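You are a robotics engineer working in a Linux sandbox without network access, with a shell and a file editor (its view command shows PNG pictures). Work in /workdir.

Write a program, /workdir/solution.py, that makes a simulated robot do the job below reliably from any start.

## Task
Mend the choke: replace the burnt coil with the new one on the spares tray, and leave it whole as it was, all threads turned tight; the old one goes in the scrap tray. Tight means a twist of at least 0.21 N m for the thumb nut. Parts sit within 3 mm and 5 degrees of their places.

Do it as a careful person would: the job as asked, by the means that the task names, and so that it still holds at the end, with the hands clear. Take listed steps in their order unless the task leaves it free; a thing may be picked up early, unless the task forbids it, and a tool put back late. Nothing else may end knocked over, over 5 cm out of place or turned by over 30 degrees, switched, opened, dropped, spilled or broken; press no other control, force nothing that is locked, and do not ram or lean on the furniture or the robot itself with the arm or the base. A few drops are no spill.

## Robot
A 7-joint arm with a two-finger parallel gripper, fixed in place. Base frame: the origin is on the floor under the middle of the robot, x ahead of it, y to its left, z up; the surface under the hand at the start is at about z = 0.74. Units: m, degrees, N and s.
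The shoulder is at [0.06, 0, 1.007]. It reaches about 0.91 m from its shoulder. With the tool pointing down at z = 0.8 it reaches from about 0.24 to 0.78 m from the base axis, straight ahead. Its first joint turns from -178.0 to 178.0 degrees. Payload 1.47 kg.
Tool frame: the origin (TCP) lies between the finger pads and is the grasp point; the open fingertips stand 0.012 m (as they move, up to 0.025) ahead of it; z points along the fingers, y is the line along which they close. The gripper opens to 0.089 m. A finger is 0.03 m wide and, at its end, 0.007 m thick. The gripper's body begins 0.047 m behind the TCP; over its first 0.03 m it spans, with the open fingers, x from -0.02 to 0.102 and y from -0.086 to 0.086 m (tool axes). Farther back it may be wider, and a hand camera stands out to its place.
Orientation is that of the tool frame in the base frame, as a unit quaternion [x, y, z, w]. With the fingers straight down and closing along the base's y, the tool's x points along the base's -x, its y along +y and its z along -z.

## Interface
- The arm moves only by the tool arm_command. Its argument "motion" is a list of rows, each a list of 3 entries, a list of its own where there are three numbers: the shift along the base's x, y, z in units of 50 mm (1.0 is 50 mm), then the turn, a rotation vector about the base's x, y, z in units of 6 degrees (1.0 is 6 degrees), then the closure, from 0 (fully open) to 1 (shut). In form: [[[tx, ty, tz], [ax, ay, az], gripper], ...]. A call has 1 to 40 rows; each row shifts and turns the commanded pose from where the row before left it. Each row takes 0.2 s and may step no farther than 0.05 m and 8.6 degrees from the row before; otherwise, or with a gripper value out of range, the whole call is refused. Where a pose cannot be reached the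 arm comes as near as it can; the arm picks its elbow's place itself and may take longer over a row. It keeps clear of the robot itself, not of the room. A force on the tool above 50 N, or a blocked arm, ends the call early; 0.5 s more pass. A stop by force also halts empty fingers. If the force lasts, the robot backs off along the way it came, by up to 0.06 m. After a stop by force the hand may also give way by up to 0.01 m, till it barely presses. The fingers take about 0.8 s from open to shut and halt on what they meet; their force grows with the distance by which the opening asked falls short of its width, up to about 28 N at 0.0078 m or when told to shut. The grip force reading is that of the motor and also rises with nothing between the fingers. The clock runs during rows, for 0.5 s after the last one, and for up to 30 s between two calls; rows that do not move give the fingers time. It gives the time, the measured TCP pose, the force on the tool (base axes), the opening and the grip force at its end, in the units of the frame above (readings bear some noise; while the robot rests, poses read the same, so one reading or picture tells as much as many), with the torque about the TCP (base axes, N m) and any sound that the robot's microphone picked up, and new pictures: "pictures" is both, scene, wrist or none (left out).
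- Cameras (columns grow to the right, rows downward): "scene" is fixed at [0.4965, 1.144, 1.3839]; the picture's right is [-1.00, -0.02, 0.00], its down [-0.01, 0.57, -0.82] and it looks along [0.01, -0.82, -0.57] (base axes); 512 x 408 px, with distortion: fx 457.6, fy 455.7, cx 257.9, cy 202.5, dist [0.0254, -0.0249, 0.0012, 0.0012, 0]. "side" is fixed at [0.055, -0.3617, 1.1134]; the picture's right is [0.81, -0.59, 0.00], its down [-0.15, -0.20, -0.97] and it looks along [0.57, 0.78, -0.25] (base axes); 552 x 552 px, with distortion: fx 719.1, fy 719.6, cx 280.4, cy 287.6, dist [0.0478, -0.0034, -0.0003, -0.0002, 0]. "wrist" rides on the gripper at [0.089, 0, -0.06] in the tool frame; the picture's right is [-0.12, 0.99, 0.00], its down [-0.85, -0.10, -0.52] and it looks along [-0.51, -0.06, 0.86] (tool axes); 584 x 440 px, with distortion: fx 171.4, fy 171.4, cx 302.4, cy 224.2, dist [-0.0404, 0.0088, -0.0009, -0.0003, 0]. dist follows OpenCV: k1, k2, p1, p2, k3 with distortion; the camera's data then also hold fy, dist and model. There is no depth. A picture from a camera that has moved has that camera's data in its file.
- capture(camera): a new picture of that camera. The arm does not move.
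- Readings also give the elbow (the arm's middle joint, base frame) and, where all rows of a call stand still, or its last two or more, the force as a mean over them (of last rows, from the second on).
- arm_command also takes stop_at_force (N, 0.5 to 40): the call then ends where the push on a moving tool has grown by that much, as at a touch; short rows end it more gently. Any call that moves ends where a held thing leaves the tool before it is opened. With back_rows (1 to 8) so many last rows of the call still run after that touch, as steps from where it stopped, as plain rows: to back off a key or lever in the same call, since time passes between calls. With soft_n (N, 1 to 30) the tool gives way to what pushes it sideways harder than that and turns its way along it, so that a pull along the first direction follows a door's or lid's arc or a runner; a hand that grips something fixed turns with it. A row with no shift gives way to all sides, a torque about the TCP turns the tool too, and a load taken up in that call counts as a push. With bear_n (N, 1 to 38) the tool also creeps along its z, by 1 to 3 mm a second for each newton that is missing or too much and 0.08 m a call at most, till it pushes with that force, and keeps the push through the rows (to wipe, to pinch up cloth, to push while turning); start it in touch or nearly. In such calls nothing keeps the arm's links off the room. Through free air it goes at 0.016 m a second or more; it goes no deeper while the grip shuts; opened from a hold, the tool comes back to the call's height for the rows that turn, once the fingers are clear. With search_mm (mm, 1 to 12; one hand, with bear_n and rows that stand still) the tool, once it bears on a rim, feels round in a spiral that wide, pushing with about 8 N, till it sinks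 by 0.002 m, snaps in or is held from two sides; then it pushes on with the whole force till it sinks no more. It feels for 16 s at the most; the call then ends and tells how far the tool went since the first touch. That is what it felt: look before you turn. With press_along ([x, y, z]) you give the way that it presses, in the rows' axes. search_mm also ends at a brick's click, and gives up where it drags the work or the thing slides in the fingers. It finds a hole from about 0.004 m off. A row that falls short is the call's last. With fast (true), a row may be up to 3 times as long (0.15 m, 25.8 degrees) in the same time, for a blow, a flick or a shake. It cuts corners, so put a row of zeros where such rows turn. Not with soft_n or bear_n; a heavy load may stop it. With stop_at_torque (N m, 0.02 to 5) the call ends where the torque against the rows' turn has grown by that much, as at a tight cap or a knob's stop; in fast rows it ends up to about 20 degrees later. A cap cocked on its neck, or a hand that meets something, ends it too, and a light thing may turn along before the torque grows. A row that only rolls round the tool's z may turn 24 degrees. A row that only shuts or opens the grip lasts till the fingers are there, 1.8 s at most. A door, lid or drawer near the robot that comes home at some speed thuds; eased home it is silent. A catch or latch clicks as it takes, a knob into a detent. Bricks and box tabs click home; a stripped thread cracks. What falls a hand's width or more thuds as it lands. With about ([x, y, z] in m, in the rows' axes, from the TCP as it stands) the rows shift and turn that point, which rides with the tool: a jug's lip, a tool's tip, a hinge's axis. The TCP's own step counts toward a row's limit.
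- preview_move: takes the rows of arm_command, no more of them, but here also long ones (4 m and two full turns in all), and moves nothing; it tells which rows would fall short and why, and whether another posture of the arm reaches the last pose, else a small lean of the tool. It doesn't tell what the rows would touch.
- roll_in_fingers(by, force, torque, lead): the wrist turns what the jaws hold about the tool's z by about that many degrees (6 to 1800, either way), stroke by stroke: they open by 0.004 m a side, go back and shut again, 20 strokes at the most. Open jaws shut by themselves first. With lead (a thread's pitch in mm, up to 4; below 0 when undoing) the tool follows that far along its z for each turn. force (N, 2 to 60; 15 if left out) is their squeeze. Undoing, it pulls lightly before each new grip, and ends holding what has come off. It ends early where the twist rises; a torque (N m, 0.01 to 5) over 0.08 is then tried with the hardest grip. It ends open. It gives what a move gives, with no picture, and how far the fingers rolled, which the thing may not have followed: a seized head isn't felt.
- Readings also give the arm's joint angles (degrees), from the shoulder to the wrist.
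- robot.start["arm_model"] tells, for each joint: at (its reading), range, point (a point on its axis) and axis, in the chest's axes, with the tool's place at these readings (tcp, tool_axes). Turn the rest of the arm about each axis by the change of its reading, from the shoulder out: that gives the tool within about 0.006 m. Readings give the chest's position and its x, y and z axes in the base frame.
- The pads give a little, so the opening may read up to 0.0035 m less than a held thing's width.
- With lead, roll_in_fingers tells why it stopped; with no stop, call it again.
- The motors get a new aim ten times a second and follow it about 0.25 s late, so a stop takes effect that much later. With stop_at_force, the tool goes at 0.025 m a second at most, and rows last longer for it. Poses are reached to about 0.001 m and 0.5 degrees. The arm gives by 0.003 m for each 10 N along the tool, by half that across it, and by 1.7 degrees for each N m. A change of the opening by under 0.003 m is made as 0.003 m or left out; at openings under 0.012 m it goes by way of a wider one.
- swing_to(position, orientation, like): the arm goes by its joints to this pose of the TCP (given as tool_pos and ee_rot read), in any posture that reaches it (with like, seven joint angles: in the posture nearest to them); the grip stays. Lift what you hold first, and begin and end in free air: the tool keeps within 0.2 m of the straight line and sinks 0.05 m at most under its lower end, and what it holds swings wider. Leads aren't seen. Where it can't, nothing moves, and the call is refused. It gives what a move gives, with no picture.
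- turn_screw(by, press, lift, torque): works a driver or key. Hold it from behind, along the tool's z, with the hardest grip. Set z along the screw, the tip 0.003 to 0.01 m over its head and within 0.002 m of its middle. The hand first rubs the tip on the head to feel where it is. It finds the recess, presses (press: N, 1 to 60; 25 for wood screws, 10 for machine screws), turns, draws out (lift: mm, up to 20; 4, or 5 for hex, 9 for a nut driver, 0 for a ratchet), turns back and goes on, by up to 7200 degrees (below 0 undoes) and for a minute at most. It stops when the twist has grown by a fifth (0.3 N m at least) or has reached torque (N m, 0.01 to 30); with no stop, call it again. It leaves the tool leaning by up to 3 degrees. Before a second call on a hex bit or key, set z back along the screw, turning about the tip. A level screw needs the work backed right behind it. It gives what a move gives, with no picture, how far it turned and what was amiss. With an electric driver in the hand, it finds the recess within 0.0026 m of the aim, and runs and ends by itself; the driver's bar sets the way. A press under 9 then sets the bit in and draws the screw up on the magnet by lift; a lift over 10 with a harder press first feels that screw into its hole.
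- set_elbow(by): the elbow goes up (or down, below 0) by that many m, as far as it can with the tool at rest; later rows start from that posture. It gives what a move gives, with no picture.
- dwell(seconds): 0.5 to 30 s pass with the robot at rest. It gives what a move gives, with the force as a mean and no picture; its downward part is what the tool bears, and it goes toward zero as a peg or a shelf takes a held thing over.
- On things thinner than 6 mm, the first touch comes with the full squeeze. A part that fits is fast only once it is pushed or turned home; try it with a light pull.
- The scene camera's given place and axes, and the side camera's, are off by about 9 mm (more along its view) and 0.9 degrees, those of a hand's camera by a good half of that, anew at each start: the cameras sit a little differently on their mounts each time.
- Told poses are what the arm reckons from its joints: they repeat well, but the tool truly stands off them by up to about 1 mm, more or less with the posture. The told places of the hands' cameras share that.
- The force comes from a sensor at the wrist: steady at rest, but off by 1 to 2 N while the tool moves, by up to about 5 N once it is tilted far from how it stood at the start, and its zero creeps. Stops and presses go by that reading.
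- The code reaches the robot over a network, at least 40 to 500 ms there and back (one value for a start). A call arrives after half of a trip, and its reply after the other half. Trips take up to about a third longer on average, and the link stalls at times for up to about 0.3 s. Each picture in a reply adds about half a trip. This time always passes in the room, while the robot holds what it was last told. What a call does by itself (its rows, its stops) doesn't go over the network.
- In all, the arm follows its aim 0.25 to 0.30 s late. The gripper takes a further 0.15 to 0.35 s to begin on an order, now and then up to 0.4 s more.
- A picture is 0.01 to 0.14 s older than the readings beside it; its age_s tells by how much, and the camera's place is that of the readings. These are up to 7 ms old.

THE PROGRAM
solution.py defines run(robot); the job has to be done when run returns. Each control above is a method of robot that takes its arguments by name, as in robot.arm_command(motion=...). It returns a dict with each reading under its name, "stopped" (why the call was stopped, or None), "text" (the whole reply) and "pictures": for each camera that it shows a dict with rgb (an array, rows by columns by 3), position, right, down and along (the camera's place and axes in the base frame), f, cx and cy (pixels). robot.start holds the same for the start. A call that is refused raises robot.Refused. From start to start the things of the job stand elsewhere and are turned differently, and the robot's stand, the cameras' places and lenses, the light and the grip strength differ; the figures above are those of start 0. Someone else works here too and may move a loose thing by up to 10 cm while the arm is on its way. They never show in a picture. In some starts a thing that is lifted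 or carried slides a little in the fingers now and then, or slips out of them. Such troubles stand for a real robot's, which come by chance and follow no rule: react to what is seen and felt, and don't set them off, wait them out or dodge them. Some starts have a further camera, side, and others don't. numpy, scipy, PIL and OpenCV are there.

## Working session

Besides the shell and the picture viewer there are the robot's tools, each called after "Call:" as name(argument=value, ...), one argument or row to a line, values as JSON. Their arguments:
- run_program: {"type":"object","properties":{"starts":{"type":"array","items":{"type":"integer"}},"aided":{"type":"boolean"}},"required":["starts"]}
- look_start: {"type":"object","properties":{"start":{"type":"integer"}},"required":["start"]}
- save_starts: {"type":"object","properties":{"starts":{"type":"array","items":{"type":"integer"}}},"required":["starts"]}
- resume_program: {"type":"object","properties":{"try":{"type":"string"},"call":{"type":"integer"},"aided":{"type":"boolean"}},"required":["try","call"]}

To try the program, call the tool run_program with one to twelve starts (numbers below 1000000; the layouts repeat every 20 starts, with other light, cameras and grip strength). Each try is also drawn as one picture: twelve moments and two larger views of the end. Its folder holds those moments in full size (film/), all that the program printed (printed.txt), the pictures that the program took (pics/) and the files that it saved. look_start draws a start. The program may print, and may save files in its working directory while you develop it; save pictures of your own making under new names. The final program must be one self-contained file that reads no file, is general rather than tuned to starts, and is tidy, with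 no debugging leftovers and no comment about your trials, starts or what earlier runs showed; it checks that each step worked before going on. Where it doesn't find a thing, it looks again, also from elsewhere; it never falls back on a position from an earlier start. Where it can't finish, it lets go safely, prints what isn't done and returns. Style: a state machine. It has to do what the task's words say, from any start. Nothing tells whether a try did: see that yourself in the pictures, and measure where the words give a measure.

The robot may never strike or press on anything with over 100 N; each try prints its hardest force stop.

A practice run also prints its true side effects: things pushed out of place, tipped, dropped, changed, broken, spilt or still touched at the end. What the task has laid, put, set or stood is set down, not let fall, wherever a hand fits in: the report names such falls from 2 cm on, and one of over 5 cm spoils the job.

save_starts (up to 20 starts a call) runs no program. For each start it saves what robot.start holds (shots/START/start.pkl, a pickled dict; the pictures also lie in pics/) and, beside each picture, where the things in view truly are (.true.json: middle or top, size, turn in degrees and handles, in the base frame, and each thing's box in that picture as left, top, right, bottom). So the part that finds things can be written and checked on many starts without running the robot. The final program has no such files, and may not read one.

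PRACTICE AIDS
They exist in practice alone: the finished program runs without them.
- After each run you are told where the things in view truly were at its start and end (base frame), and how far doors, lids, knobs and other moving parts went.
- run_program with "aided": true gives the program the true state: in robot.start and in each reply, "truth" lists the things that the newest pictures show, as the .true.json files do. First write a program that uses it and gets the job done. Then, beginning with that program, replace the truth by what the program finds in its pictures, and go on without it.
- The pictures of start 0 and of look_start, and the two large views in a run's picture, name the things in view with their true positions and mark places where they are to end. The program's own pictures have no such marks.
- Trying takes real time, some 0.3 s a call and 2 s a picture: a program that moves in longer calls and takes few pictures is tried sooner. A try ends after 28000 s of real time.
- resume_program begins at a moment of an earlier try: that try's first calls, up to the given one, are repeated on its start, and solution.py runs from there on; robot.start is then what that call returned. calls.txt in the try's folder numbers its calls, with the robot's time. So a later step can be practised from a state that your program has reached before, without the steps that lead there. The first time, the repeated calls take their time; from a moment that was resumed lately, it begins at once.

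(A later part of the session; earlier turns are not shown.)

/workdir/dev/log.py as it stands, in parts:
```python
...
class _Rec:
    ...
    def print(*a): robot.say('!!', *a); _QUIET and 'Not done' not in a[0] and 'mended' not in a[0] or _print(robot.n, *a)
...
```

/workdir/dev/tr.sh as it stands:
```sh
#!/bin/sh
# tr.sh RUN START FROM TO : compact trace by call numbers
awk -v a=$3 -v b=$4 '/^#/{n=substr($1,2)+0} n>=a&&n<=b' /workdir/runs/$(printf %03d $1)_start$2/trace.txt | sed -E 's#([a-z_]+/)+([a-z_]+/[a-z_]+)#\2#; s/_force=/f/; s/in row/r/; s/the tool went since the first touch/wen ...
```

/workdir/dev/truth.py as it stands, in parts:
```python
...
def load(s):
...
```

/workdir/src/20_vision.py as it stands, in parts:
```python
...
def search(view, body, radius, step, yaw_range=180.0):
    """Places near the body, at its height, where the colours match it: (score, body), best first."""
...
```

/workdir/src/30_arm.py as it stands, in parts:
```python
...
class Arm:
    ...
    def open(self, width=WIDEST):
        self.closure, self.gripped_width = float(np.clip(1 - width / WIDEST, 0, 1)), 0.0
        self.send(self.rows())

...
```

Call:
run_program(
  starts=[20,21,22,26,27,33,34,35,36,37,38,39],
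  aided=true,
)

```text
start 20: the program ran to its end; ended at 4988 s after 3012 calls; force stops 0; side effects: none; picture: runs/017_start20/film.png
truly, at the start (base frame, m): choke core middle [0.608, 0.352, 0.799], turned -33.0 degrees; coil middle [0.577, 0.372, 0.797], turned -33.0 degrees; coil middle [0.493, 0.652, 0.77], turned 68.0 degrees; yoke bar middle [0.608, 0.352, 0.836], turned -33.0 degrees; thumb nut middle [0.577, 0.372, 0.854], turned -33.0 degrees; thumb nut middle [0.639, 0.332, 0.854], turned -33.0 degrees; burnt coil middle [0.639, 0.331, 0.797], turned -33.0 degrees; scrap tray top [0.566, 0.101, 0.744], turned -90.0 degrees; scrap tray middle [0.566, 0.101, 0.753], turned -90.0 degrees
truly, at the end (base frame, m): choke core middle [0.594, 0.328, 0.799], turned -48.0 degrees; coil middle [0.57, 0.356, 0.797], turned -48.0 degrees; coil middle [0.619, 0.301, 0.797], turned -48.0 degrees; yoke bar middle [0.594, 0.328, 0.836], turned -48.0 degrees; thumb nut middle [0.569, 0.355, 0.854], turned 56.0 degrees; thumb nut middle [0.672, 0.589, 0.755], turned 52.0 degrees; burnt coil middle [0.568, 0.1, 0.769], turned 0.0 degrees; scrap tray top [0.566, 0.101, 0.744], turned -90.0 degrees; leaflet middle [0.91, 0.314, 0.873], turned -106.0 degrees; scrap tray middle [0.566, 0.101, 0.753], turned -90.0 degrees
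3012 Not done: FIT_NUTS, INSPECT

start 21: the program ran to its end; ended at 2346 s after 1605 calls; force stops 0; side effects: none; picture: runs/017_start21/film.png
truly, at the start (base frame, m): choke core middle [0.453, 0.541, 0.793], turned -156.0 degrees; coil middle [0.417, 0.762, 0.763], turned 136.0 degrees; coil middle [0.419, 0.526, 0.791], turned -156.0 degrees; yoke bar middle [0.454, 0.541, 0.83], turned -156.0 degrees; thumb nut middle [0.488, 0.557, 0.848], turned -156.0 degrees; thumb nut middle [0.419, 0.526, 0.848], turned -156.0 degrees; burnt coil middle [0.488, 0.557, 0.791], turned -156.0 degrees; scrap tray top [0.359, 0.345, 0.737], turned -165.0 degrees; scrap tray middle [0.359, 0.345, 0.747], turned -165.0 degrees
truly, at the end (base frame, m): choke core middle [0.438, 0.522, 0.793], turned -145.0 degrees; coil middle [0.469, 0.544, 0.79], turned 125.0 degrees; coil middle [0.407, 0.501, 0.79], turned -145.0 degrees; yoke bar middle [0.438, 0.523, 0.83], turned -145.0 degrees; thumb nut middle [0.514, 0.321, 0.741], turned -24.0 degrees; thumb nut middle [0.419, 0.506, 0.853], turned 89.0 degrees; burnt coil middle [0.362, 0.347, 0.763], turned -166.0 degrees; scrap tray top [0.359, 0.345, 0.737], turned -165.0 degrees; scrap tray middle [0.359, 0.345, 0.747], turned -165.0 degrees; leaflet middle [0.675, 0.299, 0.87], turned -98.0 degrees; spares tray middle [0.414, 0.778, 0.738], turned -90.0 degrees
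1605 Not done: FIT_NUTS, INSPECT

start 22: the program ran to its end; ended at 4650 s after 3019 calls; force stops 0; side effects: none; picture: runs/017_start22/film.png
truly, at the start (base frame, m): choke core middle [0.466, 0.372, 0.801], turned -139.0 degrees; coil middle [0.58, 0.636, 0.774], turned 76.0 degrees; coil middle [0.44, 0.35, 0.799], turned -139.0 degrees; yoke bar middle [0.466, 0.372, 0.834], turned -139.0 degrees; thumb nut middle [0.491, 0.395, 0.85], turned -139.0 degrees; thumb nut middle [0.44, 0.35, 0.85], turned -139.0 degrees; burnt coil middle [0.491, 0.395, 0.799], turned -139.0 degrees; scrap tray top [0.569, -0.006, 0.751], turned -86.0 degrees
truly, at the end (base frame, m): choke core middle [0.409, 0.316, 0.801], turned -137.0 degrees; coil middle [0.434, 0.338, 0.798], turned 43.0 degrees; coil middle [0.385, 0.292, 0.798], turned -137.0 degrees; yoke bar middle [0.41, 0.316, 0.834], turned -137.0 degrees; thumb nut middle [0.466, 0.192, 0.754], turned -129.0 degrees; thumb nut middle [0.396, 0.302, 0.853], turned -98.0 degrees; burnt coil middle [0.571, -0.006, 0.774], turned -176.0 degrees; scrap tray top [0.569, -0.006, 0.751], turned -86.0 degrees; leaflet middle [0.786, 0.259, 0.883], turned -91.0 degrees
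3019 Not done: FIT_NUTS, INSPECT

start 26: the program ran to its end; ended at 988 s after 498 calls; force stops 0; side effects: ck coil2 on the floor; picture: runs/017_start26/film.png
truly, at the start (base frame, m): choke core middle [0.723, 0.028, 0.798], turned 171.0 degrees; coil middle [0.758, 0.023, 0.796], turned 171.0 degrees; coil middle [0.866, 0.178, 0.769], turned -130.0 degrees; yoke bar middle [0.723, 0.028, 0.833], turned 171.0 degrees; thumb nut middle [0.758, 0.023, 0.85], turned 171.0 degrees; thumb nut middle [0.688, 0.034, 0.85], turned 171.0 degrees; burnt coil middle [0.688, 0.034, 0.796], turned 171.0 degrees; scrap tray top [0.448, -0.239, 0.745], turned -149.0 degrees; scrap tray middle [0.448, -0.239, 0.756], turned -149.0 degrees
truly, at the end (base frame, m): 
498 Not done: FIT_NEW_COIL, FIT_YOKE, FIT_NUTS, INSPECT

start 27: the program ran to its end; ended at 2821 s after 1964 calls; force stops 0; side effects: none; picture: runs/017_start27/film.png
truly, at the start (base frame, m): choke core middle [0.335, -0.414, 0.791], turned -126.0 degrees; coil middle [0.687, -0.376, 0.761], turned 126.0 degrees; coil middle [0.313, -0.445, 0.789], turned -126.0 degrees; yoke bar middle [0.335, -0.414, 0.829], turned -126.0 degrees; thumb nut middle [0.357, -0.384, 0.846], turned -126.0 degrees; thumb nut middle [0.313, -0.445, 0.846], turned -126.0 degrees; burnt coil middle [0.357, -0.384, 0.789], turned -126.0 degrees; scrap tray top [0.067, -0.435, 0.735], turned 170.0 degrees; scrap tray middle [0.067, -0.435, 0.744], turned 170.0 degrees; leaflet middle [0.362, -0.626, 0.866], turned -169.0 degrees
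truly, at the end (base frame, m): choke core middle [0.331, -0.397, 0.791], turned -120.0 degrees; coil middle [0.35, -0.365, 0.789], turned 60.0 degrees; coil middle [0.313, -0.43, 0.789], turned -120.0 degrees; yoke bar middle [0.331, -0.398, 0.829], turned -120.0 degrees; thumb nut middle [0.475, -0.294, 0.74], turned -81.0 degrees; thumb nut middle [0.353, -0.379, 0.851], turned -1.0 degrees; burnt coil middle [0.067, -0.433, 0.761], turned -99.0 degrees; scrap tray top [0.067, -0.435, 0.735], turned 170.0 degrees; leaflet middle [0.362, -0.626, 0.866], turned -169.0 degrees; scrap tray middle [0.067, -0.435, 0.744], turned 170.0 degrees
1964 Not done: FIT_NUTS, INSPECT

start 33: the program ran to its end; ended at 885 s after 369 calls; force stops 0; side effects: none; picture: runs/017_start33/film.png
truly, at the start (base frame, m): choke core middle [0.536, 0.383, 0.801], turned -75.0 degrees; coil middle [0.527, 0.416, 0.799], turned -75.0 degrees; coil middle [0.442, 0.748, 0.774], turned 128.0 degrees; yoke bar middle [0.536, 0.383, 0.835], turned -75.0 degrees; thumb nut middle [0.527, 0.416, 0.851], turned -75.0 degrees; thumb nut middle [0.545, 0.351, 0.851], turned -75.0 degrees; burnt coil middle [0.545, 0.35, 0.799], turned -75.0 degrees; scrap tray top [0.623, 0.12, 0.752], turned -85.0 degrees
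truly, at the end (base frame, m): choke core middle [0.536, 0.383, 0.801], turned -75.0 degrees; coil middle [0.527, 0.416, 0.799], turned -75.0 degrees; coil middle [0.545, 0.351, 0.799], turned -165.0 degrees; yoke bar middle [0.403, 0.575, 0.76], turned -163.0 degrees; thumb nut middle [0.636, 0.262, 0.755], turned 35.0 degrees; thumb nut middle [0.478, 0.242, 0.755], turned -33.0 degrees; burnt coil middle [0.625, 0.118, 0.775], turned -174.0 degrees; scrap tray top [0.623, 0.12, 0.752], turned -85.0 degrees; spares tray middle [0.462, 0.759, 0.752], turned -89.0 degrees
369 Not done: FIT_YOKE, FIT_NUTS, INSPECT

start 34: the program ran to its end; ended at 3668 s after 2761 calls; force stops 0; side effects: none; picture: runs/017_start34/film.png
truly, at the start (base frame, m): choke core middle [0.521, 0.433, 0.804], turned -154.0 degrees; coil middle [0.514, 0.647, 0.776], turned -178.0 degrees; coil middle [0.49, 0.418, 0.802], turned -154.0 degrees; yoke bar middle [0.521, 0.433, 0.839], turned -154.0 degrees; thumb nut middle [0.553, 0.449, 0.855], turned -154.0 degrees; thumb nut middle [0.49, 0.418, 0.855], turned -154.0 degrees; burnt coil middle [0.553, 0.449, 0.802], turned -154.0 degrees; scrap tray top [0.5, 0.129, 0.752], turned -109.0 degrees; scrap tray middle [0.5, 0.129, 0.762], turned -109.0 degrees
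truly, at the end (base frame, m): choke core middle [0.488, 0.412, 0.804], turned -150.0 degrees; coil middle [0.518, 0.43, 0.802], turned 120.0 degrees; coil middle [0.457, 0.395, 0.802], turned -150.0 degrees; yoke bar middle [0.488, 0.413, 0.839], turned -150.0 degrees; thumb nut middle [0.403, 0.292, 0.756], turned -87.0 degrees; thumb nut middle [0.877, 0.96, 0.761], turned -125.0 degrees; burnt coil middle [0.501, 0.13, 0.776], turned 160.0 degrees; scrap tray top [0.5, 0.129, 0.752], turned -109.0 degrees; leaflet middle [0.809, 0.366, 0.891], turned -96.0 degrees; spares tray middle [0.504, 0.64, 0.753], turned -82.0 degrees; scrap tray middle [0.5, 0.129, 0.762], turned -109.0 degrees
2761 Not done: FIT_NUTS, INSPECT

start 35: the program ran to its end; ended at 5369 s after 3020 calls; force stops 0; side effects: none; picture: runs/017_start35/film.png
truly, at the start (base frame, m): choke core middle [0.355, 0.432, 0.808], turned -114.0 degrees; coil middle [0.444, 0.768, 0.778], turned 51.0 degrees; coil middle [0.341, 0.398, 0.805], turned -114.0 degrees; yoke bar middle [0.355, 0.432, 0.844], turned -114.0 degrees; thumb nut middle [0.37, 0.465, 0.861], turned -114.0 degrees; thumb nut middle [0.341, 0.399, 0.861], turned -114.0 degrees; burnt coil middle [0.37, 0.465, 0.805], turned -114.0 degrees; scrap tray top [0.435, 0.16, 0.754], turned -98.0 degrees
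truly, at the end (base frame, m): choke core middle [0.323, 0.379, 0.808], turned -119.0 degrees; coil middle [0.341, 0.41, 0.805], turned 61.0 degrees; coil middle [0.306, 0.347, 0.805], turned -119.0 degrees; yoke bar middle [0.324, 0.379, 0.844], turned -119.0 degrees; thumb nut middle [0.434, 0.313, 0.757], turned -103.0 degrees; thumb nut middle [0.311, 0.361, 0.864], turned -83.0 degrees; burnt coil middle [0.436, 0.16, 0.779], turned 171.0 degrees; scrap tray top [0.435, 0.16, 0.754], turned -98.0 degrees; scrap tray middle [0.435, 0.16, 0.764], turned -98.0 degrees
3020 Not done: FIT_NUTS, INSPECT

start 36: the program ran to its end; ended at 4927 s after 3014 calls; force stops 0; side effects: none; picture: runs/017_start36/film.png
truly, at the start (base frame, m): choke core middle [0.548, 0.413, 0.797], turned -151.0 degrees; coil middle [0.544, 0.649, 0.768], turned 22.0 degrees; coil middle [0.517, 0.396, 0.794], turned -151.0 degrees; yoke bar middle [0.548, 0.413, 0.833], turned -151.0 degrees; thumb nut middle [0.58, 0.431, 0.85], turned -151.0 degrees; thumb nut middle [0.517, 0.396, 0.85], turned -151.0 degrees; burnt coil middle [0.58, 0.431, 0.794], turned -151.0 degrees; scrap tray top [0.614, 0.042, 0.743], turned -98.0 degrees; leaflet middle [0.783, 0.374, 0.876], turned -88.0 degrees; scrap tray middle [0.614, 0.042, 0.754], turned -98.0 degrees
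truly, at the end (base frame, m): choke core middle [0.503, 0.378, 0.797], turned -145.0 degrees; coil middle [0.532, 0.399, 0.794], turned 35.0 degrees; coil middle [0.473, 0.358, 0.794], turned -145.0 degrees; yoke bar middle [0.503, 0.378, 0.833], turned -145.0 degrees; thumb nut middle [0.489, 0.254, 0.747], turned -68.0 degrees; thumb nut middle [0.484, 0.368, 0.852], turned -75.0 degrees; burnt coil middle [0.616, 0.04, 0.768], turned 170.0 degrees; scrap tray top [0.614, 0.042, 0.743], turned -98.0 degrees; leaflet middle [0.783, 0.374, 0.876], turned -88.0 degrees; spares tray middle [0.52, 0.654, 0.744], turned -88.0 degrees
3014 Not done: FIT_NUTS, INSPECT

start 37: the program ran to its end; ended at 925 s after 450 calls; force stops 0; side effects: none; picture: runs/017_start37/film.png
truly, at the start (base frame, m): choke core middle [0.507, 0.315, 0.801], turned -55.0 degrees; coil middle [0.583, 0.651, 0.774], turned -165.0 degrees; coil middle [0.527, 0.287, 0.799], turned -55.0 degrees; yoke bar middle [0.507, 0.315, 0.836], turned -55.0 degrees; thumb nut middle [0.487, 0.343, 0.852], turned -55.0 degrees; thumb nut middle [0.526, 0.288, 0.852], turned -55.0 degrees; burnt coil middle [0.487, 0.343, 0.799], turned -55.0 degrees; scrap tray top [0.482, 0.082, 0.751], turned -89.0 degrees; scrap tray middle [0.482, 0.082, 0.762], turned -89.0 degrees
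truly, at the end (base frame, m): choke core middle [0.507, 0.315, 0.801], turned -55.0 degrees; coil middle [0.486, 0.343, 0.799], turned -55.0 degrees; coil middle [0.526, 0.288, 0.799], turned -55.0 degrees; yoke bar middle [0.46, 0.29, 0.791], turned 178.0 degrees; thumb nut middle [0.647, 0.196, 0.754], turned -43.0 degrees; thumb nut middle [0.427, 0.474, 0.754], turned -7.0 degrees; burnt coil middle [0.483, 0.083, 0.774], turned -180.0 degrees; scrap tray top [0.482, 0.082, 0.751], turned -89.0 degrees; scrap tray middle [0.482, 0.082, 0.762], turned -89.0 degrees; spares tray middle [0.585, 0.632, 0.752], turned -111.0 degrees; leaflet middle [0.833, 0.492, 0.88], turned -95.0 degrees
450 Not done: FIT_YOKE, FIT_NUTS, INSPECT

start 38: the program ran to its end; ended at 2981 s after 1775 calls; force stops 0; side effects: none; picture: runs/017_start38/film.png
truly, at the start (base frame, m): choke core middle [0.479, 0.483, 0.794], turned -52.0 degrees; coil middle [0.489, 0.68, 0.765], turned 114.0 degrees; coil middle [0.501, 0.454, 0.792], turned -52.0 degrees; yoke bar middle [0.479, 0.483, 0.831], turned -52.0 degrees; thumb nut middle [0.457, 0.512, 0.848], turned -52.0 degrees; thumb nut middle [0.501, 0.454, 0.848], turned -52.0 degrees; burnt coil middle [0.457, 0.512, 0.792], turned -52.0 degrees; scrap tray top [0.406, 0.28, 0.741], turned 105.0 degrees
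truly, at the end (base frame, m): choke core middle [0.476, 0.471, 0.794], turned -60.0 degrees; coil middle [0.458, 0.503, 0.792], turned -150.0 degrees; coil middle [0.494, 0.44, 0.792], turned -60.0 degrees; yoke bar middle [0.476, 0.471, 0.831], turned -60.0 degrees; thumb nut middle [0.36, 0.443, 0.744], turned 141.0 degrees; thumb nut middle [0.493, 0.452, 0.853], turned -162.0 degrees; burnt coil middle [0.409, 0.281, 0.765], turned -164.0 degrees; scrap tray top [0.406, 0.28, 0.741], turned 105.0 degrees; scrap tray middle [0.406, 0.28, 0.751], turned 105.0 degrees; leaflet middle [0.791, 0.33, 0.875], turned -84.0 degrees; spares tray middle [0.496, 0.69, 0.742], turned -80.0 degrees
1775 Not done: FIT_NUTS, INSPECT

start 39: the program ran to its end; ended at 3047 s after 2068 calls; force stops 0; side effects: none; picture: runs/017_start39/film.png
truly, at the start (base frame, m): choke core middle [0.286, 0.513, 0.8], turned -43.0 degrees; coil middle [0.26, 0.537, 0.797], turned -43.0 degrees; coil middle [0.02, 0.688, 0.771], turned 6.0 degrees; yoke bar middle [0.286, 0.513, 0.835], turned -43.0 degrees; thumb nut middle [0.26, 0.537, 0.852], turned -43.0 degrees; thumb nut middle [0.312, 0.489, 0.852], turned -43.0 degrees; burnt coil middle [0.313, 0.489, 0.797], turned -43.0 degrees; scrap tray top [0.558, 0.194, 0.747], turned -40.0 degrees; spares tray middle [0.04, 0.691, 0.748], turned -41.0 degrees
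truly, at the end (base frame, m): choke core middle [0.271, 0.508, 0.8], turned -17.0 degrees; coil middle [0.237, 0.519, 0.797], turned -17.0 degrees; coil middle [0.304, 0.497, 0.797], turned 73.0 degrees; yoke bar middle [0.271, 0.508, 0.835], turned -17.0 degrees; thumb nut middle [0.152, 0.578, 0.75], turned 76.0 degrees; thumb nut middle [0.207, 0.413, 0.75], turned 25.0 degrees; burnt coil middle [0.56, 0.193, 0.771], turned -130.0 degrees; scrap tray top [0.558, 0.194, 0.747], turned -40.0 degrees; spares tray middle [0.04, 0.691, 0.748], turned -41.0 degrees; leaflet middle [0.574, 0.556, 0.879], turned -52.0 degrees
2068 Not done: FIT_NUTS, INSPECT
```

```bash
cd /workdir; for s in 20 21 22 26 27 33 34 35 36 37 38 39; do echo "== $s: $(awk '/^#/{n=$1} /^!!/{print n, $0}' runs/017_start$s/trace.txt | sed 's/!! //; s/the //g' | cut -c1-50 | head -4 | tr '\n' '|')"; done
```

```text
== 20: #360 FIT_NUTS: a part slipped out of fingers|#966 FIT_NUTS: thumb nut did not go on|#1305 FIT_NUTS: thumb nut did not go on|#1641 FIT_NUTS: thumb nut did not go on|
== 21: #334 FIT_NUTS: a part slipped out of fingers|#473 FIT_NUTS: hand met something in its way|#475 FIT_NUTS: a part slipped out of fingers|#563 FIT_NUTS: hand met something in its way|
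== 22: #640 FIT_NUTS: thumb nut did not go on|#986 FIT_NUTS: thumb nut did not go on|#1323 FIT_NUTS: thumb nut did not go on|#1658 FIT_NUTS: thumb nut did not go on|
== 26: #91 REMOVE_NUTS: a part slipped out of fingers|#224 FIT_NEW_COIL: a part slipped out of fingers|#257 FIT_NEW_COIL: new coil is not to be made out|#287 FIT_NEW_COIL: new coil is not to be made out|
== 27: #635 FIT_NUTS: thumb nut did not go on|#977 FIT_NUTS: thumb nut did not go on|#1021 FIT_NUTS: a part slipped out of fingers|#1103 FIT_NUTS: a part slipped out of fingers|
== 33: #278 FIT_YOKE: a part slipped out of fingers|#293 FIT_YOKE: yoke is not to be found|#307 FIT_YOKE: yoke is not to be found|#319 FIT_YOKE: yoke is not to be found|
== 34: #633 FIT_NUTS: thumb nut did not go on|#976 FIT_NUTS: thumb nut did not go on|#1036 FIT_NUTS: hand met something in its way|#1384 FIT_NUTS: thumb nut did not go on|
== 35: #644 FIT_NUTS: thumb nut did not go on|#978 FIT_NUTS: thumb nut did not go on|#1330 FIT_NUTS: thumb nut did not go on|#1664 FIT_NUTS: thumb nut did not go on|
== 36: #629 FIT_NUTS: thumb nut did not go on|#974 FIT_NUTS: thumb nut did not go on|#1306 FIT_NUTS: thumb nut did not go on|#1639 FIT_NUTS: thumb nut did not go on|
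== 37: #306 FIT_YOKE: yoke is not down on its seat|#318 FIT_YOKE: there is no room for hand at yoke|#334 FIT_YOKE: there is no room for hand at yoke|#350 FIT_YOKE: fingers did not shut squarely on yo|
== 38: #305 FIT_NUTS: a part slipped out of fingers|#363 FIT_NUTS: a part slipped out of fingers|#682 FIT_NUTS: thumb nut did not go on|#685 FIT_NUTS: a part slipped out of fingers|
== 39: #658 FIT_NUTS: thumb nut did not go on|#850 FIT_NUTS: hand met something in its way|#852 FIT_NUTS: a part slipped out of fingers|#933 FIT_NUTS: a part slipped out of fingers|
```

```bash
cd /workdir && n=$(grep -m1 is_held_sideways runs/017_start35/trace.txt | cut -d' ' -f1 | tr -d '#'); dev/tr.sh 17 35 $((n-9)) $((n+22)) 140
```

```text
#325 t785.8 approach/move 3 f6 p[.3401,.3989,.9043] h66.7 t.4,-.0 j-5 F[.0,-.1,-.6] M-.01 w.0276 g28 
#326 t787.2 approach/move 1 f6 p[.3399,.3988,.9039] h66.7 t-.4,.2 j-4 F[-.1,-.1,-.7] M-.02 w.0276 g28 
#327 t788.4 approach/move 1 f6 p[.3407,.3981,.9037] h66.2 t-.1,-.3 j-4 F[-.1,-.1,-.8] M-.02 w.0276 g28 
#328 t79.1 tare/rest 3  p[.3406,.3981,.9037] h66.2 t-.1,-.3 j-4 F[-.1,-.1,-.8] M-.02 w.0276 g28 
#329 t792.8 thread_on/ease 15 f4.0 p[.3405,.3983,.8906] h66.2 t.2,-.1 j-3 F[-.1,.0,.4] M-.01 w.0276 g28 r 9: FORCE
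#330 t794.4 ease/rest 3  p[.3405,.3983,.8906] h66.2 t.2,-.1 j-3 F[.2,.1,-.0] M-.02 w.0276 g28 
#331 t795.6 thread_on/ease 1  p[.3405,.3983,.8906] h66.2 t.2,-.1 j-3 F[.1,.1,.0] M-.02 w.0276 g28 
#332 t797.2 thread_on/ease 9 f4.0 p[.3405,.3983,.8906] h66.2 t.3,-.1 j-3 F[.2,.0,.4] M-.02 w.0276 g28 r 3: FORCE
#333 t798.8 ease/rest 3  p[.3405,.3983,.8906] h66.2 t.3,-.1 j-3 F[.3,.0,.0] M-.01 w.0276 g28 
#334 t80.4 is_held_sideways/move 6 f3 p[.3405,.3983,.8906] h66.2 t.2,-.1 j-3 F[-.4,-.2,.1] M-.01 w.0276 g28 r 3: FORCE
#335 t802.0 is_held_sideways/rest 3  p[.3405,.3983,.8906] h66.2 t.2,-.1 j-3 F[-.1,-.1,-.0] M-.01 w.0276 g28 
#336 t803.8 is_held_sideways/move 6 f3 p[.3405,.3982,.8906] h66.2 t.3,.0 j-3 F[-.1,.0,-.2] M-.01 w.0276 g28 r 4: FORCE
#337 t805.4 is_held_sideways/rest 3  p[.3405,.3982,.8906] h66.2 t.3,.0 j-3 F[.0,.0,-.1] M-.01 w.0276 g28 
#338 t806.6 is_held_sideways/move 1  p[.3405,.3982,.8906] h66.2 t.3,.0 j-3 F[.0,.0,.0] M-.01 w.0276 g28 
#339 t808.0 thread_on/move 1  p[.3406,.398,.9032] h66.2 t.3,.0 j-4 F[.2,.0,-.7] M-.02 w.0276 g28 
#340 t809.2 approach/move 1 f6 p[.3398,.3975,.9046] h66.7 t-.1,-.2 j-5 F[.2,.1,-1.0] M-.02 w.0276 g28 
#341 t81.4 approach/move 1 f6 p[.3395,.3971,.9045] h66.7 t.4,.1 j-5 F[-.3,.0,-.7] M-.02 w.0276 g28 
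#342 t811.5 approach/move 1 f6 p[.3398,.3966,.903] h66.7 t-.1,-.3 j-5 F[.0,-.1,-.8] M-.02 w.0276 g28 
#343 t813.1 tare/rest 3  p[.3399,.3966,.9031] h66.7 t-.1,-.2 j-5 F[.0,-.1,-.7] M-.02 w.0276 g28 
#344 t815.9 thread_on/ease 15 f4.0 p[.3388,.3957,.8906] h66.7 t-.2,-.1 j-4 F[-1.9,-.7,-4.0] M-.01 w.0276 g28 r 8: FORCE
#345 t817.6 ease/rest 3  p[.339,.3959,.8925] h66.7 t-.2,-.3 j-4 F[-2.2,-1.5,-1.0] M-.02 w.0276 g28 
#346 t819.0 thread_on/ease 1  p[.339,.3958,.8927] h66.7 t-.1,-.2 j-4 F[-1.1,-.8,-.5] M-.03 w.0276 g28 
#347 t82.7 thread_on/ease 10 f4.0 p[.339,.3958,.8907] h66.7 t-.1,-.2 j-4 F[-.2,-.7,.0] M-.01 w.0276 g28 r 4: FORCE
#348 t822.3 ease/rest 3  p[.3389,.3959,.8907] h66.7 t-.1,-.2 j-4 F[.0,-.4,-.1] M-.02 w.0276 g28 
#349 t823.6 thread_on/ease 1  p[.3389,.3959,.8907] h66.7 t-.1,-.2 j-4 F[-.1,-.1,.0] M-.02 w.0276 g28 
#350 t825.2 thread_on/ease 9 f4.0 p[.3389,.3959,.8907] h66.7 t-.1,-.2 j-4 F[-.1,-.3,.1] M-.02 w.0276 g28 r 3: FORCE
#351 t826.8 ease/rest 3  p[.3389,.3959,.8907] h66.7 t-.1,-.2 j-4 F[-.0,-.2,-.1] M-.02 w.0276 g28 
#352 t828.8 is_held_sideways/move 5 f3 p[.3388,.396,.8907] h66.7 t-.1,-.2 j-4 F[-.2,-.3,.0] M-.02 w.0276 g28 r 5: FORCE
#353 t83.4 is_held_sideways/rest 3  p[.3389,.396,.8907] h66.7 t-.1,-.2 j-4 F[-.2,-.2,-.0] M-.02 w.0276 g28 
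#354 t832.8 is_held_sideways/move 6 f3 p[.3387,.3953,.8908] h66.7 t-.1,-.2 j-4 F[.0,.7,-.4] M-.02 w.0276 g27 r 6: FORCE
#355 t834.4 is_held_sideways/rest 3  p[.3387,.3953,.8908] h66.7 t-.1,-.2 j-4 F[.0,.3,-.3] M-.02 w.0276 g28 
#356 t835.7 is_held_sideways/move 1  p[.3387,.3953,.8908] h66.7 t-.1,-.2 j-4 F[.1,.1,-.3] M-.02 w.0276 g28 
```

```bash
cd /workdir && sed -i 's#s/0\\././g#s/([^0-9])0\\./\\1./g#' dev/tr.sh; dev/tr.sh 17 20 354 361 130; echo; dev/tr.sh 17 21 327 335 130; echo; dev/tr.sh 17 38 298 306 130
```

```text
#354 t738.1 is_held_sideways/move 6 f3 p[.5758,.3706,.8844] h-33.2 t-.1,.0 j62 F[.7,1.4,.3] M.03 w.0283 g28 r 6: FORCE
#355 t739.5 is_held_sideways/rest 3  p[.5758,.3706,.8844] h-33.2 t-.1,.0 j62 F[.9,.9,.3] M.03 w.0283 g28 
#356 t741.4 is_held_sideways/move 6 f3 p[.5757,.3706,.8844] h-33.2 t.0,.1 j62 F[1.8,.3,.2] M.01 w.0283 g28 r 5: FORCE
#357 t742.9 is_held_sideways/rest 3  p[.5758,.3706,.8844] h-33.2 t-.1,.0 j62 F[1.5,.4,.3] M.01 w.0283 g28 
#358 t743.9 is_held_sideways/move 1  p[.5758,.3706,.8844] h-33.2 t-.1,.0 j62 F[1.4,.6,.3] M.01 w.0283 g28 
#359 t745.1 thread_on/move 1  p[.5736,.3687,.8845] h-33.4 t-.3,.7 j62 F[3.4,1.2,-17.8] M.03 w.0283 g28 
#360 t746.5 approach/move 4 f6 p[.5748,.3686,.8937] h-33.2 t.1,-.4 j62 F[-1.8,-2.4,11.6] M.02 w.0 g22 r 3: FORCE
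!! FIT_NUTS: a part slipped out of the fingers
#361 t748.9 release/open 1  p[.5746,.3686,.894] h-33.2 t.1,-.5 j62 F[.6,-.0,.3] M.01 w.0389 g0 

#327 t628.8 ease/rest 3  p[.4183,.5233,.878] h24.2 t.1,-.1 j36 F[-1.0,.2,.0] M.02 w.0292 g28 
#328 t630.5 is_held_sideways/move 6 f3 p[.4183,.5233,.878] h24.2 t.0,.0 j36 F[-1.0,.1,-.1] M.03 w.0292 g28 r 5: FORCE
#329 t631.7 is_held_sideways/rest 3  p[.4183,.5233,.878] h24.2 t.0,-.1 j36 F[-.9,-.2,-.1] M.02 w.0292 g28 
#330 t633.4 is_held_sideways/move 6 f3 p[.4182,.5233,.878] h24.2 t.2,.0 j36 F[-.8,-.2,-.1] M.03 w.0292 g28 r 5: FORCE
#331 t634.6 is_held_sideways/rest 3  p[.4182,.5233,.878] h24.2 t.2,.0 j36 F[-.7,-.5,-.2] M.03 w.0292 g28 
#332 t635.4 is_held_sideways/move 1  p[.4182,.5233,.878] h24.2 t.2,.0 j36 F[-.8,-.8,-.3] M.03 w.0292 g28 
#333 t636.2 thread_on/move 1  p[.4174,.5225,.8799] h24.2 t-.3,.4 j36 F[2.0,6.2,-16.1] M.02 w.0283 g28 
#334 t637.5 approach/move 3 f6 p[.4179,.5224,.8873] h24.1 t-.1,.3 j36 F[-.6,.5,3.6] M.0 w.0 g21 r 3: FORCE
!! FIT_NUTS: a part slipped out of the fingers
#335 t639.1 release/open 1  p[.4151,.5207,.882] h24.1 t.3,-.3 j36 F[-.4,.6,1.6] M-.01 w.0389 g0 

#298 t648.1 sight_closely/open 1  p[.5794,.3287,.9015] h32.2 t-.0,.6 j5 F[.0,-.4,-.0] M.01 w.0504 g0 
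#299 t652.5 approach/move 18 f6 p[.579,.329,.8165] h32.2 t-.1,-.1 j5 F[.1,.0,.3] M.02 w.0504 g0 
#300 PICTURE 33 sight_closely/look
    locate NUT[0] r.015 [.6007 .3428 .7372] yaw .0 sc 1.023 moved [.3 .6 . ] col 1.00 edge 1.00 .4s
#301 t656.7 approach/move 12 f6 p[.601,.3431,.7663] h32.2 t-.1,-.1 j5 F[.1,-.1,.1] M.01 w.0504 g0 
#302 t658.2 tare/rest 3  p[.6009,.343,.7663] h32.2 t-.1,-.1 j5 F[.3,-.4,.2] M.01 w.0504 g0 
#303 t659.9 shut/open 1  p[.6009,.343,.7663] h32.2 t-.1,-.1 j5 F[.3,-.4,.2] M.01 w.0288 g28 
#304 t664.3 go_over/travel 18  p[.5012,.4546,.9069] h127.9 t.1,.2 j-72 F[.4,-.4,.2] M.02 w.0288 g0 
#305 t665.1 approach/move 3 f6 p[.5011,.4544,.9048] h127.8 t.1,.2 j-71 F[.5,-.4,.2] M.01 w.0 g16 r 1: the held thing left the tool
!! FIT_NUTS: a part slipped out of the fingers
#306 t666.8 release/open 1  p[.5013,.4543,.9049] h127.8 t.1,.2 j-71 F[.4,-.4,.2] M.02 w.0381 g0 
```

```bash
cd /workdir && dev/tr.sh 17 37 286 308 125; cat dev/vis.py | grep -n "^def "
```

```text
#286 PICTURE 30 sight_closely/look
    locate YOKE[0] r.015 [.3869 .276  .7473] yaw 80.2 sc .967 moved [-.2  .2  . ] col 1.00 edge .85 .7s
#287 t577.0 approach/move 12 f6 p[.3869,.2763,.7747] h80.0 t.0,.0 j90 F[-.7,.2,-.2] M.03 w.0473 g0 
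#288 t578.2 tare/rest 3  p[.3867,.2762,.7749] h80.0 t.0,.0 j90 F[-.8,.2,-.1] M.02 w.0473 g0 
#289 t580.3 shut/open 1  p[.3867,.2762,.7749] h80.3 t.1,.1 j90 F[-.5,-.0,.0] M.05 w.0252 g28 
#290 t584.5 go_over/travel 26  p[.4575,.2979,.9142] h-.6 t.1,-.2 j175 F[-1.0,.3,-2.8] M.03 w.0252 g28 
#291 t585.4 approach/move 14 f6 p[.4577,.2968,.9141] h-1.1 t.1,-.2 j175 F[-.8,.5,-3.0] M.02 w.0252 g28 
#292 t586.2 approach/move 14 f6 p[.4581,.296,.9132] h-1.1 t.1,-.2 j175 F[-.8,.4,-3.0] M.02 w.0252 g28 
#293 t587.1 approach/move 14 f6 p[.4582,.296,.9132] h-1.6 t.1,-.2 j176 F[-.7,.3,-3.0] M.02 w.0252 g28 
#294 t588.3 tare/rest 3  p[.4582,.296,.9133] h-1.6 t.1,-.2 j176 F[-.7,.2,-2.9] M.02 w.0252 g28 
#295 t595.7 thread_on/ease 34 f4.0 p[.4578,.296,.851] h-1.6 t.2,-.2 j173 F[-.9,.4,-2.3] M.02 w.0252 g28 r 34: FORCE
#296 t596.9 ease/rest 3  p[.4579,.296,.851] h-1.6 t.2,-.2 j173 F[-.7,.2,-2.7] M.02 w.0252 g28 
#297 t597.8 thread_on/ease 1  p[.4579,.296,.8511] h-1.6 t.2,-.2 j173 F[-.6,.2,-2.8] M.01 w.0252 g28 
#298 t599.0 thread_on/ease 3 f4.0 p[.4578,.296,.851] h-1.6 t.2,-.2 j173 F[-1.0,.4,-1.9] M.03 w.0252 g28 r 3: FORCE
#299 t600.3 ease/rest 3  p[.4579,.296,.851] h-1.6 t.2,-.2 j173 F[-.8,.2,-2.3] M.02 w.0252 g28 
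#300 t601.6 release/open 1  p[.4573,.2956,.8506] h-1.6 t.2,-.2 j173 F[-.6,.1,-.8] M.02 w.0348 g0 
#301 t603.2 release/move 5  p[.4581,.2954,.892] h-1.6 t.3,-.3 j174 F[-.7,.2,-.6] M.01 w.0348 g0 
#302 t604.3 go_over/travel 10  p[.4577,.295,.9111] h-2.4 t.3,-.7 j175 F[-.8,.3,.0] M.02 w.0348 g0 
#303 t605.5 feel_top/open 1  p[.4577,.295,.9111] h-2.4 t.3,-.7 j175 F[-.7,.3,-.1] M.02 w.016 g0 
#304 t606.8 tare/rest 3  p[.4577,.295,.9111] h-2.4 t.3,-.7 j175 F[-.7,.3,-.1] M.02 w.016 g0 
#305 t609.5 feel_top/ease 10 f4.0 p[.4583,.2945,.8752] h-2.4 t.3,-.7 j174 F[-.5,.5,.4] M.02 w.016 g0 
#306 t612.5 feel_top/ease 12 f3.0 p[.4585,.2944,.8652] h-2.4 t.3,-.7 j174 F[-.5,.2,-.1] M.01 w.016 g0 
!! FIT_YOKE: the yoke is not down on its seat
#307 t613.8 recover/open 1  p[.4585,.2944,.8652] h-2.4 t.3,-.7 j174 F[-.5,.2,-.1] M.01 w.026 g0 
#308 t615.0 go_over/travel 3  p[.4581,.2943,.9128] h-2.4 t.3,-.7 j175 F[-.2,-.1,-.1] M.02 w.026 g0 
9:def wview(o,mount=None):
12:def draw(view,bodies,size=400,margin=12,text=None,gamma=.8):
27:def sheet(ims,n,path='/workdir/view/a.png'):
31:def logs(run,s):
40:def things(o,name):
44:def true_choke(o):
50:def parts_score(v,b):
56:def why(v,b,r,F,yr=180,n=2):
64:def bench_of(o):
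69:def tool(o): return np.array(o['tool_pos']),Rotation.from_quat(o['ee_rot']).as_matrix()
70:def carried(o):
73:def raw(o,text=None,size=None):
78:def crop(o,c,half=.05,size=300,text=None,gamma=.8):
88:def top_of(L):
91:def pmap(f,items):
```

```bash
cd /workdir && cat > dev/post.py <<'E'
import sys,pickle,numpy as np
from scipy.spatial.transform import Rotation
def rows(run,s):
    L=pickle.load(open(f'/workdir/runs/{run:03d}_start{s}/log.pkl','rb'))
    for o in L:
        R=Rotation.from_quat(o['ee_rot']).as_matrix(); p=np.array(o['tool_pos'])
        h=np.degrees(np.arctan2(R[1,1],R[0,1]))+90; b=np.degrees(np.arctan2(p[1],p[0]-.06)); roll=(b-h+180)%360-180
        yield o['n'],o['tag'],p,roll,np.array(o['joint angles']),np.degrees(np.arcsin(R[2,0]))
if __name__=='__main__':
    run=int(sys.argv[1])
    if len(sys.argv)==3:
        for n,tag,p,roll,j,t in rows(run,int(sys.argv[2])): print(n,f'r{np.hypot(p[0]-.06,p[1]):.2f} z{p[2]:.2f} t{t:.0f} roll{roll:.0f}',j.round().astype(int).tolist())
    else:
        for s in sys.argv[2:]:
            r=list(rows(run,int(s))); d=[(j[6]-roll+180)%360-180 for n,tag,p,roll,j,t in r]; print(s,f'{min(d):.0f} {max(d):.0f}', 'minJ6',min(x[4][5] for x in r).round())
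E
python3 dev/post.py 17 20 21 22 26 27 33 34 35 36 37 38 39; python3 dev/post.py 17 37 | sed -n 18,32p; python3 -c "
import pickle;L=pickle.load(open('runs/017_start37/log.pkl','rb'));print([j['range'] for j in L[0]['arm_model']['joints']] if 'joints' in L[0]['arm_model'] else L[0]['arm_model'])"
```

```text
20 -17 27 minJ6 39.0
21 -8 11 minJ6 20.0
22 -19 6 minJ6 31.0
26 -150 30 minJ6 -96.0
27 -19 37 minJ6 32.0
33 -12 36 minJ6 32.0
34 -18 41 minJ6 39.0
35 -6 39 minJ6 21.0
36 -12 15 minJ6 40.0
37 -9 176 minJ6 -96.0
38 -7 23 minJ6 40.0
39 -14 15 minJ6 35.0
199 r0.50 z0.91 t-0 roll0 [16, 9, 20, 116, -4, 56, 3]
207 r0.38 z0.94 t0 roll12 [-5, -16, 17, 137, 5, 58, 8]
219 r0.38 z0.91 t0 roll12 [-4, -13, 16, 140, 5, 53, 9]
221 r0.38 z0.91 t-0 roll12 [-4, -14, 16, 140, 5, 53, 8]
223 r0.50 z0.91 t0 roll0 [9, 9, 28, 116, -6, 56, 5]
225 r0.76 z0.91 t15 roll11 [43, 57, 23, 46, -24, 65, 20]
229 r0.81 z0.86 t45 roll38 [59, 59, -2, 58, -49, 37, 77]
244 r0.46 z0.91 t0 roll-0 [-98, -39, 128, 86, -148, -70, 155]
246 r0.50 z0.91 t-0 roll0 [-116, -50, 122, 74, -139, -78, 153]
248 r0.46 z0.91 t0 roll-0 [-95, -41, 123, 87, -144, -71, 152]
252 r0.49 z0.85 t-0 roll-0 [-100, -50, 126, 83, -138, -68, 150]
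280 r0.50 z0.91 t0 roll1 [-114, -51, 118, 75, -135, -79, 151]
282 r0.40 z0.91 t0 roll55 [-80, -72, 78, 111, -111, -94, 176]
286 r0.41 z0.82 t0 roll-42 [-93, -52, 105, 111, -123, -65, 89]
310 r0.50 z0.91 t0 roll-0 [-109, -62, 99, 77, -119, -88, 141]
{'at': [49.39, -1.16, 1.97, 105.63, 0.04, 75.49, -128.59], 'range': [[-175.0, 175.0], [-116.0, 118.0], [-175.0, 175.0], [-3.0, 181.0], [-175.0, 175.0], [-95.0, 178.0], [-175.0, 175.0]], 'point': [[0.06, 0.0, 0.0], [0.06, 0.0, 0.0], [0.0561, -0.0045, 0.2929], [0.0889, 0.0365, 0.294], [0.3081, 0.3106, 0.2835], [0.3081, 0.3106, 0.2835], [0.3556, 0.37, 0.1865]], 'axis': [[0.0, 0.0, 1.0], [-0.7592, 0.6509, 0.0], [-0.0132, -0.0154, 0.9998], [-0.781, 0.6245, -0.0007], [0.6048, 0.7561, -0.2499], [-0.7809, 0.6246, -0.0001], [0.0005, 0.0005, -1.0]], 'slides': [False, False, False, False, False, False, False], 'tcp': [0.3557, 0.3701, 0.0367], 'tool_axes': [[-1.0, 0.0012, -0.0005], [0.0012, 1.0, 0.0005], [0.0005, 0.0005, -1.0]]}
```

```bash
cd /workdir && cat > dev/post2.py <<'E'
import sys,re,numpy as np
run=int(sys.argv[1])
for s in sys.argv[2:]:
    out=[]
    for l in open(f'runs/{run:03d}_start{s}/trace.txt'):
        m=re.match(r'#(\d+) \S+ (\S+) .*p\[(.*?)\] h(\S+) t(\S+),(\S+) j(\S+)',l)
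        if m and abs(float(m[5]))>8 and re.search('shut/open|release/open',m[2]):
            p=np.array(eval(m[3])); roll=(np.degrees(np.arctan2(p[1],p[0]-.06))-float(m[4])+180)%360-180
            out.append(f"#{m[1]} r{np.hypot(p[0]-.06,p[1]):.2f} t{float(m[5]):.0f} roll{roll:.0f} j{m[7]}")
    print(s,' | '.join(out[:4]))
E
python3 dev/post2.py 17 20 21 22 26 27 33 34 35 36 37 38 39; dev/tr.sh 17 26 218 240 110 | grep -v PICT
```

```text
20 #207 r0.78 t20 roll-12 j-23 | #216 r0.56 t20 roll0 j-18
21 #205 r0.83 t40 roll18 j28 | #214 r0.55 t40 roll0 j-10
22 #234 r0.82 t35 roll-26 j-45 | #243 r0.57 t35 roll0 j-17
26 #223 r0.82 t40 roll-38 j-73 | #225 r0.77 t40 roll-32 j-70 | #337 r0.82 t35 roll24 j21 | #346 r0.48 t35 roll0 j-33
27 #234 r0.73 t10 roll22 j27 | #243 r0.40 t10 roll0 j0 | #1639 r0.41 t62 roll41 j175
33 #221 r0.83 t40 roll25 j58 | #230 r0.50 t40 roll-0 j0
34 #231 r0.79 t25 roll-37 j-53 | #240 r0.52 t25 roll0 j-20
35 #232 r0.85 t45 roll13 j48 | #241 r0.58 t45 roll0 j55
36 #220 r0.80 t30 roll31 j46 | #229 r0.66 t30 roll-40 j-62
37 #232 r0.83 t45 roll37 j74 | #241 r0.50 t45 roll-0 j141 | #350 r0.72 t45 roll-24 j91
38 #206 r0.80 t30 roll34 j55 | #215 r0.57 t30 roll0 j14
39 
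#218 t459.3 sight_closely/open 1  p[.845,.1537,.9064] h49.7 t40.0,-.1 j-71 F[-.3,-.2,.0] M-.02 w.0733 g0 
#219 t462.1 approach/move 11 f6 p[.8448,.1537,.8533] h50.2 t40.1,-.1 j-76 F[-.4,-.5,.4] M-.02 w.0733 g0 
    locate GOOD_COIL[0] r.015 [.8662 .1778 .7457] yaw -40.0 sc 1.021 moved [-.3 -.9 -. ] col .83 edge .98 .2s
#221 t465.8 approach/move 12 f6 p[.8613,.1718,.8028] h49.8 t40.1,-.1 j-73 F[-.4,-.4,-.2] M.0 w.0733 g0 
#222 t467.1 tare/rest 3  p[.8613,.1717,.8031] h49.8 t40.1,-.1 j-73 F[-.3,-.4,.2] M.0 w.0733 g0 
#223 t469.1 shut/open 1  p[.8613,.1716,.8031] h49.8 t40.1,-.1 j-73 F[-.3,-.5,.3] M-.01 w.0504 g25 
#224 t471.3 go_over/travel 17  p[.8144,.1447,.9394] h43.3 t40.1,-.1 j-70 F[-.4,-.6,.1] M.01 w.0 g19 r 6: the h
!! FIT_NEW_COIL: a part slipped out of the fingers
#225 t473.0 release/open 1  p[.8145,.1448,.9393] h43.3 t40.1,-.1 j-70 F[-.4,-.5,.2] M.0 w.0596 g0 
#226 t474.7 release/move 5  p[.7953,.1269,.9689] h43.3 t40.1,-.1 j-71 F[-.6,-.2,-.1] M-.03 w.0592 g0 
#227 t475.7 go_over/travel 2  p[.7955,.1271,.9694] h43.3 t40.1,-.1 j-71 F[-.6,-.2,.2] M-.03 w.0592 g0 
#228 t478.8 go_over/travel 12  p[.7155,-.0223,.908] h81.2 t.3,-.0 j-94 F[.0,-.3,.4] M.0 w.0596 g0 
    locate CHOKE r.02 [.7231 .0281 .7417] yaw 171.3 sc 1.011 moved [-.3 -.2  . ] col .84 edge .84 .1s
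#230 t482.8 go_over/travel 14  p[.7476,.1256,.9055] h19.0 t14.9,.1 j-27 F[-.5,-.5,.3] M.0 w.0596 g0 
    locate GOOD_COIL[0] r.02 NONE .0s
    locate GOOD_COIL[1] r.3 [.8729 .1711 .7427] yaw -9.4 sc 1.011 moved [52.9 21.   1.1] col 1.00 edge .74 1.1
#232 t486.1 go_over/travel 3  p[.806,.1345,.9074] h29.1 t15.0,-.3 j-32 F[-.1,-.7,.0] M.02 w.0596 g0 
    locate GOOD_COIL[1] r.02 [.8713 .1707 .7427] yaw -11.8 sc 1.028 moved [-1.6 -.5  . ] col .99 edge .72 .1s
#234 t489.7 go_over/travel 9  p[.8397,.1769,.9053] h-11.7 t34.8,.1 j15 F[-.4,-.4,.5] M.04 w.0592 g0 
#235 t491.0 sight_closely/open 1  p[.8401,.1756,.9064] h-11.7 t34.9,.1 j15 F[-.3,-1.0,.5] M.1 w.0697 g0 
#236 t495.5 approach/move 15 f6 p[.8404,.1777,.8357] h-12.2 t34.9,.1 j16 F[-.2,-1.3,.6] M.1 w.0697 g0 
    locate GOOD_COIL[0] r.015 NONE .4s
#238 t498.8 go_over/travel 10  p[.8036,.1344,.9073] h28.6 t15.3,-.1 j-31 F[-.2,-.7,.6] M.02 w.0697 g0 
    locate GOOD_COIL[1] r.02 [.8718 .1704 .7427] yaw -12.0 sc 1.024 moved [ .5 -.2 -. ] col 1.00 edge .79 .1s
#240 t501.6 go_over/travel 9  p[.8415,.1771,.906] h-12.3 t34.7,.1 j16 F[-.3,-1.2,.5] M.1 w.0697 g0 
```

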